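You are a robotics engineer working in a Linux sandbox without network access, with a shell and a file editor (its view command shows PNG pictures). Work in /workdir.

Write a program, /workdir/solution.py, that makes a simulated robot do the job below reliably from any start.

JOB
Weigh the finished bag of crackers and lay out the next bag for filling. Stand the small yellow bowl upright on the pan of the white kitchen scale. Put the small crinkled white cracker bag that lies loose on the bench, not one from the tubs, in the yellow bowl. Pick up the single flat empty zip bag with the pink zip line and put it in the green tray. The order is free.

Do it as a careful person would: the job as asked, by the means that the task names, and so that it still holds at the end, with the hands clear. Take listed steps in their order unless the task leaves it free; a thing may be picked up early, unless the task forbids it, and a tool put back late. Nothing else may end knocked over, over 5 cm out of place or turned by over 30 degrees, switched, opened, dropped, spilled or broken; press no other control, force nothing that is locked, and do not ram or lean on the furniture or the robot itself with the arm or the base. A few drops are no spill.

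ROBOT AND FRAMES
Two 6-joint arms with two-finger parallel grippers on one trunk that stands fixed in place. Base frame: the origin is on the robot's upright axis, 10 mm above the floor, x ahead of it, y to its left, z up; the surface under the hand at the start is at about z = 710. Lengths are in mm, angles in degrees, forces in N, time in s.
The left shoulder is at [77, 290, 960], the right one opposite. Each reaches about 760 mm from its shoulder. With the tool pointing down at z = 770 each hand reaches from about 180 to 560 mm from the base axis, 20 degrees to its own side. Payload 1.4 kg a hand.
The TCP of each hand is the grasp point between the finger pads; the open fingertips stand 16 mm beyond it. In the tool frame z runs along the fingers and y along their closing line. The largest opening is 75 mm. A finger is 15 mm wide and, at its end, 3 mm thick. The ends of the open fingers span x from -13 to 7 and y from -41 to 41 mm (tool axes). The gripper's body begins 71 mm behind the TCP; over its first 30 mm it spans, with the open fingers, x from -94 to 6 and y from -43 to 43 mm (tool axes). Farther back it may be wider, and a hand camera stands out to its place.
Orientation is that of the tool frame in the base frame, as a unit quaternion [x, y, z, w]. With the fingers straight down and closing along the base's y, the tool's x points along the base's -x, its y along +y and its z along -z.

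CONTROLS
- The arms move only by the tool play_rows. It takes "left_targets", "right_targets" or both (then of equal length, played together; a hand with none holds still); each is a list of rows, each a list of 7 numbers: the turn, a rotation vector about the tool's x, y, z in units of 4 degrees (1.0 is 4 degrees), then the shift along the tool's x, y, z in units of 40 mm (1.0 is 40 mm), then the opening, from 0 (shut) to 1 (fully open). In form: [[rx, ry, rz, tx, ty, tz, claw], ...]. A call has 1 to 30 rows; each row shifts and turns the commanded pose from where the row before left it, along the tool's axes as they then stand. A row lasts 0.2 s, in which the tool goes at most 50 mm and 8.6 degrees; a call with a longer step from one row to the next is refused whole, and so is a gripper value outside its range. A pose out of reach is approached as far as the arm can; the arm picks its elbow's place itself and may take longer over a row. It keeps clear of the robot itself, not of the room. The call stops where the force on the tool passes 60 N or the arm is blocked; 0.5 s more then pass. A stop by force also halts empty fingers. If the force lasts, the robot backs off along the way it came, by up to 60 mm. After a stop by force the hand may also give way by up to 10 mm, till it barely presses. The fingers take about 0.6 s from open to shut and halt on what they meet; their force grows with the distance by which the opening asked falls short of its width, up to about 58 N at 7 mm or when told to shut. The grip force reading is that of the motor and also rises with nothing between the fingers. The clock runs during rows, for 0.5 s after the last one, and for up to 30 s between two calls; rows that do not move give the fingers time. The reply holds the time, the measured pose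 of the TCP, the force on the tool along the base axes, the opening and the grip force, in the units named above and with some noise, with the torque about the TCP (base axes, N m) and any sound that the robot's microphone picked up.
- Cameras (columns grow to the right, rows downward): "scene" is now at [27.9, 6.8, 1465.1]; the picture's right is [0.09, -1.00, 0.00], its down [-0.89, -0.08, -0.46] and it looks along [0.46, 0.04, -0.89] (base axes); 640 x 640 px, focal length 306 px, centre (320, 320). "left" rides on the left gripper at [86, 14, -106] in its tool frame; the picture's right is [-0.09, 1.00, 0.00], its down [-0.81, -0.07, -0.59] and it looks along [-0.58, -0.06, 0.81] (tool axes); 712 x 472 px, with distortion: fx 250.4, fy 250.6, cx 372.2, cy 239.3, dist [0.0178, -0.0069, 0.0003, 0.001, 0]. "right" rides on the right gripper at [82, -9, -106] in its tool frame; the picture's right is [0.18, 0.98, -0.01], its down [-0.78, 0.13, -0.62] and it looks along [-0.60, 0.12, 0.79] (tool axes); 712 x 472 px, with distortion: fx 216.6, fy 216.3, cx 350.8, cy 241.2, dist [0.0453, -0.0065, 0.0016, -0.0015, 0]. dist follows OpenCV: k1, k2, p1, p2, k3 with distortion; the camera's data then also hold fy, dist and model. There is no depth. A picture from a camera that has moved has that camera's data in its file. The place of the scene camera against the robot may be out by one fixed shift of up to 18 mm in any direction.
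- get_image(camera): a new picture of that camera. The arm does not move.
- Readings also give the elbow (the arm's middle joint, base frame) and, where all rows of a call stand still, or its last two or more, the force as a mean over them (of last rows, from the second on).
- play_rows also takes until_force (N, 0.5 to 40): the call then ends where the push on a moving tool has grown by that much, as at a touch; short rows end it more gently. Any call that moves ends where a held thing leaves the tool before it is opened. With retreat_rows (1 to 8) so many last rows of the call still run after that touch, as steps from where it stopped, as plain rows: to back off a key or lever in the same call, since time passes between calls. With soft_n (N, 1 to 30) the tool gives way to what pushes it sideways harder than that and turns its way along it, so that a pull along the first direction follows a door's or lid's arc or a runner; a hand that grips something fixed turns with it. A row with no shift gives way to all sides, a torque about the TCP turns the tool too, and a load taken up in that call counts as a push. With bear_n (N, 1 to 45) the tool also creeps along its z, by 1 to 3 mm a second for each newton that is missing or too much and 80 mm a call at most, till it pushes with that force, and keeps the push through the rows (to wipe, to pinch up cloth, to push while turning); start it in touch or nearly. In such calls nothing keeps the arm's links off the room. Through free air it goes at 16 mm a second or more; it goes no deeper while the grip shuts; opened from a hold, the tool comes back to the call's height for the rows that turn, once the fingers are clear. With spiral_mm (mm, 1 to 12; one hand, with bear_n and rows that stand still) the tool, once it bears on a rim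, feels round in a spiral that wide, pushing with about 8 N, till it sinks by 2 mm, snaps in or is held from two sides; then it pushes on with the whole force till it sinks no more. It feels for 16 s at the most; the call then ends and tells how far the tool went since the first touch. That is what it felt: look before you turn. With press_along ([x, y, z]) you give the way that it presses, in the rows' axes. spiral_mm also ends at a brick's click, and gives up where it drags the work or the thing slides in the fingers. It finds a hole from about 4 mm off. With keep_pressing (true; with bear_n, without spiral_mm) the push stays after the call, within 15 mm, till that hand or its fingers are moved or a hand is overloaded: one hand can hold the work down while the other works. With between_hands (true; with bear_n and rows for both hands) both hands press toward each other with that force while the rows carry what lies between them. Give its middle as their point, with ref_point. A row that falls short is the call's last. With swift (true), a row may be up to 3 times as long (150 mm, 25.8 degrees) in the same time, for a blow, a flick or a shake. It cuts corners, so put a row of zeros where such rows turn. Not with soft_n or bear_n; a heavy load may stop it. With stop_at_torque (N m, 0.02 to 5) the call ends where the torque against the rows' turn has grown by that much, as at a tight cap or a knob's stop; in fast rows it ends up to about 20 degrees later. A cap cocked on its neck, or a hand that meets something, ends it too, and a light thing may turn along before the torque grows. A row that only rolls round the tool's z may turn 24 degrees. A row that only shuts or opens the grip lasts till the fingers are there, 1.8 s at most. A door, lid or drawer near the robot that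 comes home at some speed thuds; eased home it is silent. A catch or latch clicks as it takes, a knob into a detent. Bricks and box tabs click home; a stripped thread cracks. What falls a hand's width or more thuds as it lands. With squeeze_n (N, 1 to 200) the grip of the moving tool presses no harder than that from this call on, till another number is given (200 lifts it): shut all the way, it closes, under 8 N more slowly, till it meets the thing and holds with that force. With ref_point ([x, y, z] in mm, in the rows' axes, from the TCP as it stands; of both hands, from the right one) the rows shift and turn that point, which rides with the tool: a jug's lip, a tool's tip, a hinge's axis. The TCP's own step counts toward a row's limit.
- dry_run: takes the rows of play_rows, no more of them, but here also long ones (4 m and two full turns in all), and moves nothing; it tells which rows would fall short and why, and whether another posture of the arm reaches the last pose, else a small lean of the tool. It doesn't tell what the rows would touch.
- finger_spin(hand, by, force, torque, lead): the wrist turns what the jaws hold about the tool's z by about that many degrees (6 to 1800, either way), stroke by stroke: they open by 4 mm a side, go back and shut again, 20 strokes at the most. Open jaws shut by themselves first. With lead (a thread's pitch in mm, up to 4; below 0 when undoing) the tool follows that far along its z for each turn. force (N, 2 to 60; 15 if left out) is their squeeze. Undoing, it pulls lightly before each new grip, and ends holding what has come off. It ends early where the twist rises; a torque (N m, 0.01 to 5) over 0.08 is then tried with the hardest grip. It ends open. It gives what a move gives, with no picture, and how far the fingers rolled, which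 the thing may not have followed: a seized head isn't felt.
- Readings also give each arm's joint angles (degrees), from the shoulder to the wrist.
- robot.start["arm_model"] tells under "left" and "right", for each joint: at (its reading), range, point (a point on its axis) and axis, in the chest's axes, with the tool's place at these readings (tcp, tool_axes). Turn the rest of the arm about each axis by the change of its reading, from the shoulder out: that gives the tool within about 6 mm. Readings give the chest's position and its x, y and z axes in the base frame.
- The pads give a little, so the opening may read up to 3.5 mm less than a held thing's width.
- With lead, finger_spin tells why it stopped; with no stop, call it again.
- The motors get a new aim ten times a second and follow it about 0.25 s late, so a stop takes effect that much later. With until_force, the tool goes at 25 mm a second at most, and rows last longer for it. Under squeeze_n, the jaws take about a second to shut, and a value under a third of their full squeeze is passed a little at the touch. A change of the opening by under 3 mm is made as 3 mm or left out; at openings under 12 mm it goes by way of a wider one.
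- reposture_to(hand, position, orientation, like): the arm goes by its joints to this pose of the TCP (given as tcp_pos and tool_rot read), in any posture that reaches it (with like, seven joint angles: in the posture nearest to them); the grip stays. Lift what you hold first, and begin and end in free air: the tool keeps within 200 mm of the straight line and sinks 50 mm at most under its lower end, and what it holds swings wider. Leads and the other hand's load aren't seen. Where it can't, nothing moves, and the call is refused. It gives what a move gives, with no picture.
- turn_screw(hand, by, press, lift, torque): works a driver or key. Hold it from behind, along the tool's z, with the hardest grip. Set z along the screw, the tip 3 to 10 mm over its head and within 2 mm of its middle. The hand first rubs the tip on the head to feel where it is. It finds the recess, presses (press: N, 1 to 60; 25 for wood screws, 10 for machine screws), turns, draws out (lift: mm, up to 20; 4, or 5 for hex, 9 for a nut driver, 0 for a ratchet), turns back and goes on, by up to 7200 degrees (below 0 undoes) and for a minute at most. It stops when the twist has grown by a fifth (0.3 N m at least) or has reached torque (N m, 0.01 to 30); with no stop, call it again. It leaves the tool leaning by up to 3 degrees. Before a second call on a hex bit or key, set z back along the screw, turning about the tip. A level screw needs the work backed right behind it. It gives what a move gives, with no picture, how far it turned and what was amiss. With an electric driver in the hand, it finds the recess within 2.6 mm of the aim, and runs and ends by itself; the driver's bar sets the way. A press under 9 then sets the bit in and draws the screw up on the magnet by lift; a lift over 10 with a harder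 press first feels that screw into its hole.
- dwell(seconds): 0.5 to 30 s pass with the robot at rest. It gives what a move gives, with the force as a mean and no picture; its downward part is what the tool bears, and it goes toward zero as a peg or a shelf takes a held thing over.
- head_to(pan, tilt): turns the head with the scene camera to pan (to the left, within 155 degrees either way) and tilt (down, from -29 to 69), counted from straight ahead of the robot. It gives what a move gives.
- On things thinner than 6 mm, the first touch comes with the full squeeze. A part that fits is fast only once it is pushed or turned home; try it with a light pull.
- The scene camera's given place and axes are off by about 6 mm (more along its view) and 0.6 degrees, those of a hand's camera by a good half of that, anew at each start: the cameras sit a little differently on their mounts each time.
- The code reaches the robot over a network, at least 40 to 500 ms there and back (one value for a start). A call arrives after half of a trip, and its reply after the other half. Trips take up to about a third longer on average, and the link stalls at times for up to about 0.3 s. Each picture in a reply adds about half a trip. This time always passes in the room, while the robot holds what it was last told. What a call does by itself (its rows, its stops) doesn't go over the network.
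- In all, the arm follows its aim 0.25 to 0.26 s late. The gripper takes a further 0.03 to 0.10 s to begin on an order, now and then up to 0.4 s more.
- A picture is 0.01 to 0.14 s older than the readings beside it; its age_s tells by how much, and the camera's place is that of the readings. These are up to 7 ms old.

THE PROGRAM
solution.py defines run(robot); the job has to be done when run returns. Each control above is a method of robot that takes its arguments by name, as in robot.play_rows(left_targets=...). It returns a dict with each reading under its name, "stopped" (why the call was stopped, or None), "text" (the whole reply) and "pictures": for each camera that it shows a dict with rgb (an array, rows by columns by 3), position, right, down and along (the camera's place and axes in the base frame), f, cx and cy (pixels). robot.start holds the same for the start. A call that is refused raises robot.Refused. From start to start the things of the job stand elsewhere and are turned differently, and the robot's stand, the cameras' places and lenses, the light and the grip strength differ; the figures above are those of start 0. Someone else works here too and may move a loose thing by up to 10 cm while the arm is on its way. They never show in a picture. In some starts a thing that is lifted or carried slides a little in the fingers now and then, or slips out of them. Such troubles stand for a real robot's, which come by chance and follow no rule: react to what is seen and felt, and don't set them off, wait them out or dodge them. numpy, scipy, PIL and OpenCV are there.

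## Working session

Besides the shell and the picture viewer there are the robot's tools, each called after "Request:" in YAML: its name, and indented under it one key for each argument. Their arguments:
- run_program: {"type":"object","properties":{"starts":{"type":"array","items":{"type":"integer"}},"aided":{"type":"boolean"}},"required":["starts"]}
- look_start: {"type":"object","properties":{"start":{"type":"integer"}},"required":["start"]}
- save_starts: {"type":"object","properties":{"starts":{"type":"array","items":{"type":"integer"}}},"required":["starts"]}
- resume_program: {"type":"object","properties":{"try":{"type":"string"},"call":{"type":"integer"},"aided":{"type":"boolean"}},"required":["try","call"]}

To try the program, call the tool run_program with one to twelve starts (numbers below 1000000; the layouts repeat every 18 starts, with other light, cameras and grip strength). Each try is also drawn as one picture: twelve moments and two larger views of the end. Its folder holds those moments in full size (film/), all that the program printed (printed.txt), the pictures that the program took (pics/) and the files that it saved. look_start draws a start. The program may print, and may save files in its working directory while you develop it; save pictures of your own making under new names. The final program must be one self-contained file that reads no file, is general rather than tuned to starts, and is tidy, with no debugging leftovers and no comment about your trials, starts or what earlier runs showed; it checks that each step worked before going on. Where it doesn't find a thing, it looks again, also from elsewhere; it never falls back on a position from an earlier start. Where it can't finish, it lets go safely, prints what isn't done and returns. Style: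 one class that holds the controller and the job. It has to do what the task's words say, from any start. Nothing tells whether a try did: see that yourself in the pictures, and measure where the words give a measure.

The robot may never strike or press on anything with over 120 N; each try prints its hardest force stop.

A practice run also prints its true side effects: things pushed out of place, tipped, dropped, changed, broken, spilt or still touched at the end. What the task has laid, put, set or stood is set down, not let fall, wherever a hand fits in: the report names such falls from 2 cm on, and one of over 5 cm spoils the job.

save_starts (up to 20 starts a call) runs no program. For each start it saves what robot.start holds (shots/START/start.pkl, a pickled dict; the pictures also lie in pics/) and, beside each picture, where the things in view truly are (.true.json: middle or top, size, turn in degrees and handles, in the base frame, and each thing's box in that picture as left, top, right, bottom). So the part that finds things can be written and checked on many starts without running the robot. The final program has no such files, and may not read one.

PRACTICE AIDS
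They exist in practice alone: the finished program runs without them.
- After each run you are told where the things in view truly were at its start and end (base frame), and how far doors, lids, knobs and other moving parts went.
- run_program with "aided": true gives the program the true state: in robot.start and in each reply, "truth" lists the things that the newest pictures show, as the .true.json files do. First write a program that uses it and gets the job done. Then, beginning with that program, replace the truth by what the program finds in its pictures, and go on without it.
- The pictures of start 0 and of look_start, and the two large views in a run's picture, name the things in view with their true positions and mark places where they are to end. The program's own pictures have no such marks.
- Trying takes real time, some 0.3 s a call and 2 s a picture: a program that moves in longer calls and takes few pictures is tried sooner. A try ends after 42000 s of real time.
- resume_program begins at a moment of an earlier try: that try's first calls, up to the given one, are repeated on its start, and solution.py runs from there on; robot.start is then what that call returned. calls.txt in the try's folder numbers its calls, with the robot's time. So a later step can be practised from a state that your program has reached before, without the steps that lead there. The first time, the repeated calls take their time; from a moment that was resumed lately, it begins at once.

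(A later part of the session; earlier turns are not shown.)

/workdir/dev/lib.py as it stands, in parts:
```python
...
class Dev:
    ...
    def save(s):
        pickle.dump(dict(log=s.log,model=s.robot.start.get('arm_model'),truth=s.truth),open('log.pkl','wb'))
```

```bash
cd /workdir && md5sum solution.py && wc -l solution.py && ls runs | tail -15 && ls runs/055_start81003 runs/055_start81006 && cat runs/055_start81003/printed.txt runs/055_start81006/printed.txt
```

```text
d01d9d6ef99f5c23b98d4222bd08c756  solution.py
1217 solution.py
054_start7034
054_start7035
054_start7036
055_start81000
055_start81001
055_start81002
055_start81003
055_start81004
055_start81005
055_start81006
055_start81007
055_start81008
055_start81009
055_start81010
055_start81011
runs/055_start81003:
calls.txt
film
film.png
pics
printed.txt
solution.py

runs/055_start81006:
calls.txt
film
film.png
pics
printed.txt
solution.py
Stopped a step: there is no clear way to the bowl
Stopped a step: the left hand has no clear way
Stopped a step: the cracker bag is not held
```

View /workdir/runs/055_start81003/film.png

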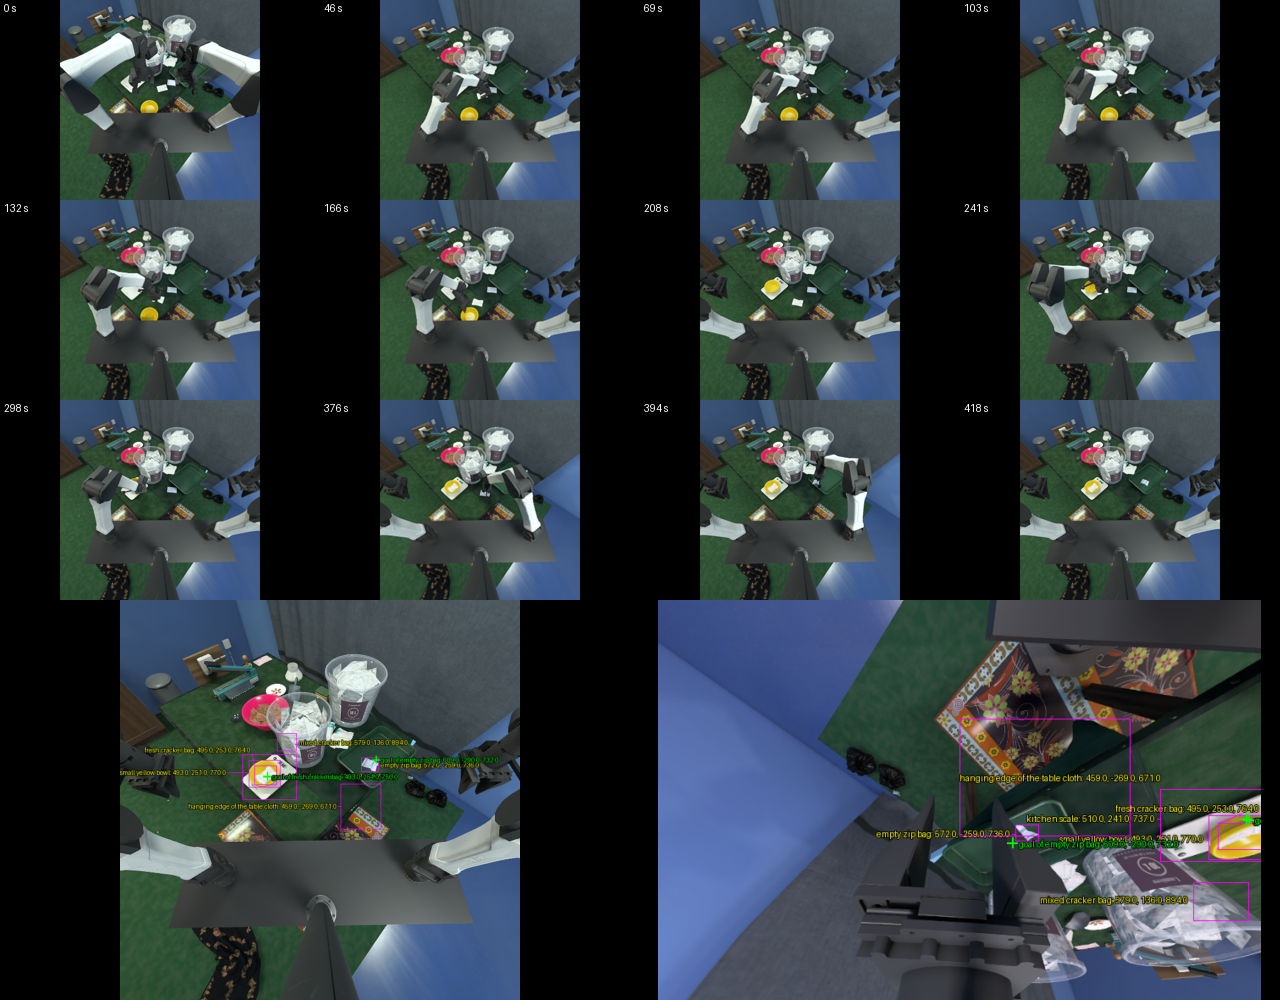

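View /workdir/runs/055_start81006/film.png

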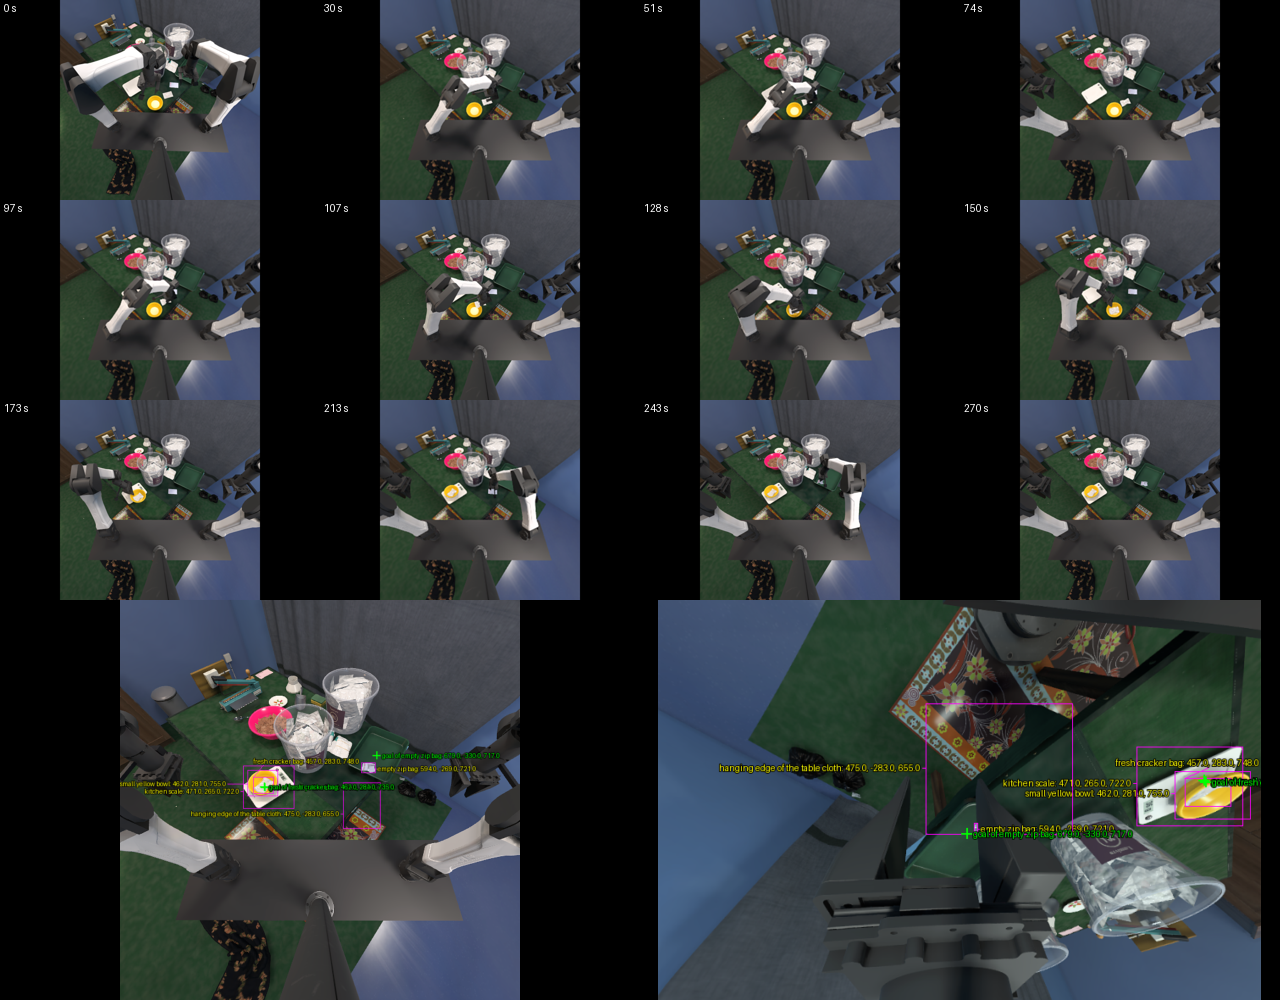

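```bash
cd /workdir && cat runs/055_start81006/calls.txt | cut -c1-200 | head -80; ls runs/055_start81006/pics | head -60
```

```text
1 1.3 s head_to
2 1.6 s get_image
3 2.2 s dry_run
4 5.6 s play_rows
5 5.9 s get_image
6 6.6 s get_image
7 7.2 s dry_run
8 10.2 s play_rows
9 10.5 s get_image
10 11.2 s get_image
11 23.7 s dry_run
12 24.0 s dry_run
13 28.6 s play_rows
14 29.7 s play_rows
15 30.0 s get_image
16 33.9 s dry_run
17 35.1 s play_rows
18 36.2 s play_rows
19 36.5 s get_image
20 40.1 s play_rows
21 41.1 s play_rows
22 42.1 s play_rows
23 43.4 s play_rows
24 51.0 s play_rows
25 53.2 s play_rows
26 53.5 s get_image
27 56.3 s get_image
28 59.7 s get_image
29 62.4 s play_rows
30 63.4 s play_rows
31 65.5 s play_rows
32 67.5 s play_rows
33 68.7 s play_rows
34 69.0 s dry_run
35 73.7 s play_rows
36 74.0 s get_image
37 77.6 s dry_run
38 77.9 s dry_run
39 82.3 s play_rows
40 82.7 s get_image
41 85.0 s dry_run
42 86.3 s play_rows
43 86.6 s get_image
44 91.2 s play_rows
45 92.4 s play_rows
46 94.2 s play_rows
47 95.8 s play_rows
48 97.0 s play_rows
49 97.4 s get_image
50 100.0 s get_image
51 104.6 s play_rows
52 104.9 s dry_run
53 106.6 s play_rows
54 106.9 s get_image
55 109.8 s get_image
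56 111.5 s dry_run
57 113.3 s play_rows
58 113.6 s get_image
59 116.5 s get_image
60 119.7 s dry_run
61 121.4 s play_rows
62 122.4 s play_rows
63 124.2 s play_rows
64 126.0 s play_rows
65 128.0 s play_rows
66 129.4 s play_rows
67 129.8 s dry_run
68 133.6 s play_rows
69 133.9 s get_image
70 137.4 s dry_run
71 137.8 s dry_run
72 141.2 s play_rows
73 141.5 s get_image
74 143.9 s dry_run
75 145.1 s play_rows
76 146.1 s play_rows
77 146.4 s get_image
78 150.1 s play_rows
79 151.1 s play_rows
80 153.4 s play_rows
000_left.json
000_left.png
000_right.json
000_right.png
000_scene.json
000_scene.png
002_left.json
002_left.png
006_left.json
006_left.png
007_right.json
007_right.png
010_right.json
010_right.png
011_scene.json
011_scene.png
018_left.json
018_left.png
023_left.json
023_left.png
032_scene.json
032_scene.png
033_left.json
033_left.png
034_left.json
034_left.png
045_scene.json
045_scene.png
050_left.json
050_left.png
053_left.json
053_left.png
061_scene.json
061_scene.png
062_left.json
062_left.png
067_scene.json
067_scene.png
068_left.json
068_left.png
072_scene.json
072_scene.png
073_left.json
073_left.png
085_scene.json
085_scene.png
090_left.json
090_left.png
094_left.json
094_left.png
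101_scene.json
101_scene.png
102_left.json
102_left.png
107_scene.json
107_scene.png
108_left.json
108_left.png
111_scene.json
111_scene.png
```

```bash
cd /workdir && python3 -c "
from PIL import Image
import glob
d='runs/055_start81006/pics/'
fs=['018_left','023_left','033_left','034_left','053_left','062_left']
W=Image.new('RGB',(712*2,472*3))
for i,f in enumerate(fs):
    W.paste(Image.open(d+f+'.png').convert('RGB'),((i%2)*712,(i//2)*472))
W.save('tmp/v81006.png')
"; cat src/d_job.py
```

```text
    # --------------------------------------------------------------- the steps

    def approach(self, name):
        """Bring an open hand to just over a thing, following it if it has been moved."""
        grip = self.plan(name, SIDES)
        self.tried.append(grip)
        hand, heights = grip.hand, [HOVER, CLOSE]
        for _ in range(8):
            self.gap[hand] = grip.gap
            pos, rot = self.grip_pose(grip)
            self.travel(hand, pos - heights[0] * rot[:, 2], rot, within=heights[0] / 8)
            if name not in self.look(hand).seen:
                raise RuntimeError(f"the {name} is not where it was")
            new_pos, new_rot = self.grip_pose(grip)
            if self.cramped(grip):
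                self.rise(hand, HOVER + FINGERTIP)
                grip, heights = self.plan(name, [hand]), [HOVER, CLOSE]
            elif np.linalg.norm(new_pos - pos) > 14 or np.linalg.norm(self.degrees(new_rot @ rot.T)) > 8:
                self.rise(hand, HOVER + FINGERTIP)
                heights = [HOVER, CLOSE]
            elif heights.pop(0) == CLOSE:
                return grip
        raise RuntimeError(f"the {name} does not keep still")

    def slide(self, grip):
        """Draw a bag into the open under the fingertips."""
        pos, rot = self.grip_pose(grip)
        way = self.way_out(grip.name)
        self.move(grip.hand, pos + 5 * UP, rot, step=8, within=2)
        self.press(grip.hand, 6 if grip.name in self.slid else 3, pos + way, rot, grip.gap)
        self.slid.add(grip.name)
        self.state[self.slot[grip.name][:2]] += way[:2]

    def pinch(self, grip):
        """Pinch up a fold of the zip bag; after a miss, a wider one nearer its middle.

        If only one fingertip bears on the film, it pushes the bag away under the other one;
        that one is then tilted down for the next try.
        """
        name, hand = grip.name, grip.hand
        self.take_gap[name] = grip.gap = WIDE_PINCH
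        for force in (7, 8, 10, 10):
            pos, rot = self.grip_pose(grip)
            self.move(hand, pos + 5 * UP, rot, step=8, within=1.5, rounds=4)
            self.press(hand, force, pos, rot, 0)
            if self.reading[f"{hand}_finger_gap"] > LEAST_HOLD:
                return
            if name in self.look(hand).seen:
                pushed = (self.grip_pose(grip)[0] - self.pose(hand)[0]) @ rot[:, 1]
                grip.axes = grip.axes @ self.turn(x=np.clip(pushed / 6, -2, 2))
            grip.offset = grip.offset * [0.5, 0.5, 1]
            self.rise(hand, CLOSE + FINGERTIP, step=8)
            self.fingers(hand, grip.gap)
            if name not in self.look(hand).seen or self.cramped(grip):
                break
        raise RuntimeError(f"the {name} could not be pinched")

    def take(self, grip):
        """Grip a thing and lift it a little."""
        name, hand = grip.name, grip.hand
        self.handled.add(name)
        if name == "zip bag":
            self.pinch(grip)
        else:
            self.move(hand, *self.grip_pose(grip), step=8, within=2, rounds=4)
        self.load, grip.home = grip, self.frame(name)[0]
        if name == "cracker bag":
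            self.fingers(hand, CRACKER_GAP, stages=3)
            self.cov[self.slot[name][6:], self.slot[name][6:]] += 10 ** 2
            self.rough[name] = 3.0
        elif name == "bowl":
            self.fingers(hand, 0, squeeze=25)
        self.rise(hand, grip.offset[2] + 28, step=8)

    def in_fingers(self, view):
        """Whether the load is held well. The cracker bag is too soft to feel, so it is seen."""
        if self.load.name != "cracker bag":
            return self.reading[f"{self.load.hand}_finger_gap"] > LEAST_HOLD
        pos, rot = self.pose(self.load.hand)
        patch = np.array(list(product(range(-25, 1, 5), range(-15, 16, 5), [8])))
        pixels = self.project(view, pos + patch @ rot.T).T[::-1]
        return map_coordinates(view.white.view(np.uint8), pixels, order=0).mean() > 0.4

    def check_load(self):
        """See that the load is still held; returns what else the hand's camera shows."""
        view = self.look(self.load.hand)
        if not self.in_fingers(view):
            raise RuntimeError(f"the {self.load.name} is not held")
        if self.holds("bowl"):
            self.follow_bowl(view)
        return view.seen

    def best_put(self):
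        """The pose that sets the load down, and the first pose on the way there."""
        grip = self.load
        cost, pos, rots = self.puts(grip, self.pose(grip.hand)[1], self.endings(grip.name))
        for k in np.argsort(cost)[:min(12, np.isfinite(cost).sum())]:
            poses = self.route(grip.hand, pos[k] + CARRY[grip.name] * UP, rots[k], then=[(pos[k], rots[k])])
            if poses:
                return pos[k], rots[k], poses[0]
        raise RuntimeError(f"there is no clear way to the {GOALS[grip.name]}")

    def carry_height(self):
        """How high over the bench the hand must be for its load to clear the goal's edge."""
        name, hang = self.load.name, self.load.offset[2]
        if name == "bowl":  # it may have sagged in the fingers
            foot = self.placed(name, self.contour(SHAPES[name][1]))
            hang = self.pose(self.load.hand)[0][2] - foot[:, 2].min()
        return self.state[self.slot[GOALS[name]][2]] + FLOORS[GOALS[name]] + CARRY[name] + hang

    def carry(self):
        """Take the load low over the bench to its goal, checking both on the way."""
        name, hand = self.load.name, self.load.hand
        stood_aside = False
        for _ in range(12):
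            seen = self.look("scene").seen + self.check_load()
            self.rise(hand, self.carry_height(), step=10)
            pos, rot, toward = self.best_put()
            here = self.pose(hand)
            left = max(np.linalg.norm(pos[:2] - here[0][:2]), 2 * np.linalg.norm(self.degrees(rot @ here[1].T)))
            if left > 14:
                stop, turned = self.between(here, toward, 1 + int(left / 130))[0]
                self.move(hand, np.r_[stop[:2], max(stop[2], toward[0][2])], turned, step=20, within=6)
            elif GOALS[name] in seen or stood_aside:
                return pos, rot
            else:
                self.travel(hand, here[0] + [-30, 110 * SIDES[hand], 0], here[1])
                stood_aside = True
                if all(GOALS[name] not in self.look(camera, wide=True).seen for camera in ("scene", hand)):
                    break
        raise RuntimeError(f"the {GOALS[name]} is not where it was")

    def put(self, pos, rot):
        """Lower the load till it rests, and let it go."""
        name, hand = self.load.name, self.load.hand
        self.move(hand, pos + CARRY[name] / 2 * UP, rot, step=10, within=5, rounds=3)
        self.move(hand, pos, rot, step=6, within=4, rounds=2)
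        self.release()

    def release(self):
        """Open the fingers and draw them out; from a flat bag they go straight up, not to drag it."""
        name, hand = self.load.name, self.load.hand
        self.carry_along()
        foot = self.frame(name)[0]
        self.assume(name, [*foot[:2], self.rest_height(name, foot), 0, 0], [15, 15, 1, 1, 1])
        self.load = None
        self.fingers(hand, DROP_GAP[name], stages=4)
        pos, rot = self.pose(hand)
        self.move(hand, pos + 45 * (UP if name == "zip bag" else -rot[:, 2]), rot, step=8, within=12)

    def carry_back(self):
        """Take the load to the first free place on the way it came."""
        foot = self.held_frame()[0]
        pos, rot = self.pose(self.load.hand)
        for place in np.linspace(foot, self.load.home, 12):
            if all(self.outside(other, place) > 65 for other in self.known - {self.load.name}):
                break
        self.move(self.load.hand, pos + (place - foot) * [1, 1, 0], rot, step=15)

    def let_go(self):
        """Set down what a hand may still hold, and open it."""
        grip = self.load
        held = self.in_fingers(self.look(grip.hand))
        if held or grip.name == "cracker bag":
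            self.attempt(self.carry_back)
            foot = self.held_frame()[0]
            pos, rot = self.pose(grip.hand)
            # A bag that has slipped may hang at the fingertips or lie under them.
            drop = foot[2] - self.state[0] - self.rest_height(grip.name, foot) - (2 if held else 22)
            self.attempt(self.move, grip.hand, pos - drop * UP, rot, step=8, within=5, rounds=2)
        self.release()

    # ----------------------------------------------------------------- the job

    def attempt(self, action, *args, **options):
        """Do a step as far as it goes."""
        try:
            action(*args, **options)
        except (RuntimeError, self.robot.Refused) as trouble:
            print(f"Stopped a step: {trouble}")

    def prepare(self):
        """Face the bench, park the hands and find how their cameras sit."""
        self.reading = self.robot.head_to(pan=0, tilt=64)
        for hand in SIDES:
            first = self.picture(hand)
            self.attempt(self.park, hand)
            self.calibrate(hand, [first, self.picture(hand)])

    def survey(self):
        """Look over the bench, also with the hands if the head misses a thing; returns what was seen."""
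        seen = set(self.look("scene", wide=True).seen)
        for hand, x, y, yaw in LOOKOUTS:
            if len(seen) < len(SHAPES):
                self.gap[hand] = FULL_GAP
                self.attempt(self.travel, hand, np.array([x, y, self.state[0] + 250]), self.tool(yaw), within=30)
                seen.update(self.look(hand, wide=True).seen)
                self.attempt(self.park, hand)
        return seen

    def deliver(self, name):
        """Bring a thing to its goal, or first to where it can be gripped."""
        grip = self.approach(name)
        if grip.slide:
            self.slide(grip)
        else:
            self.take(grip)
            self.put(*self.carry())

    def in_place(self, name):
        foot = self.frame(name)[0]
        if name == "bowl":
            return np.linalg.norm(foot[:2] - self.pan()[:2]) < 22
        return self.outside(GOALS[name], foot) < -40

    def work(self):
        self.prepare()
        tries = dict.fromkeys(GOALS, 0)
        while True:
            seen = self.survey()
            sighted = [name for name in GOALS if {name, GOALS[name]} <= seen]
            ready = [name for name in sighted if not self.in_place(name) and tries[name] < MOST_TRIES]
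            if not ready:
                break
            # Two tries each, in turn. The zip bag has more room once the others are gone.
            name = min(ready, key=lambda other: tries[other] // 2 + (other == "zip bag"))
            tries[name] += 1
            self.attempt(self.deliver, name)
            if self.load:
                self.attempt(self.let_go)
            for hand in SIDES:
                self.attempt(self.park, hand)
        for name, goal in GOALS.items():
            if name not in sighted or not self.in_place(name):
                print(f"Not done: the {name} is not seen at the {goal}.")


def run(robot):
    Job(robot).work()
```

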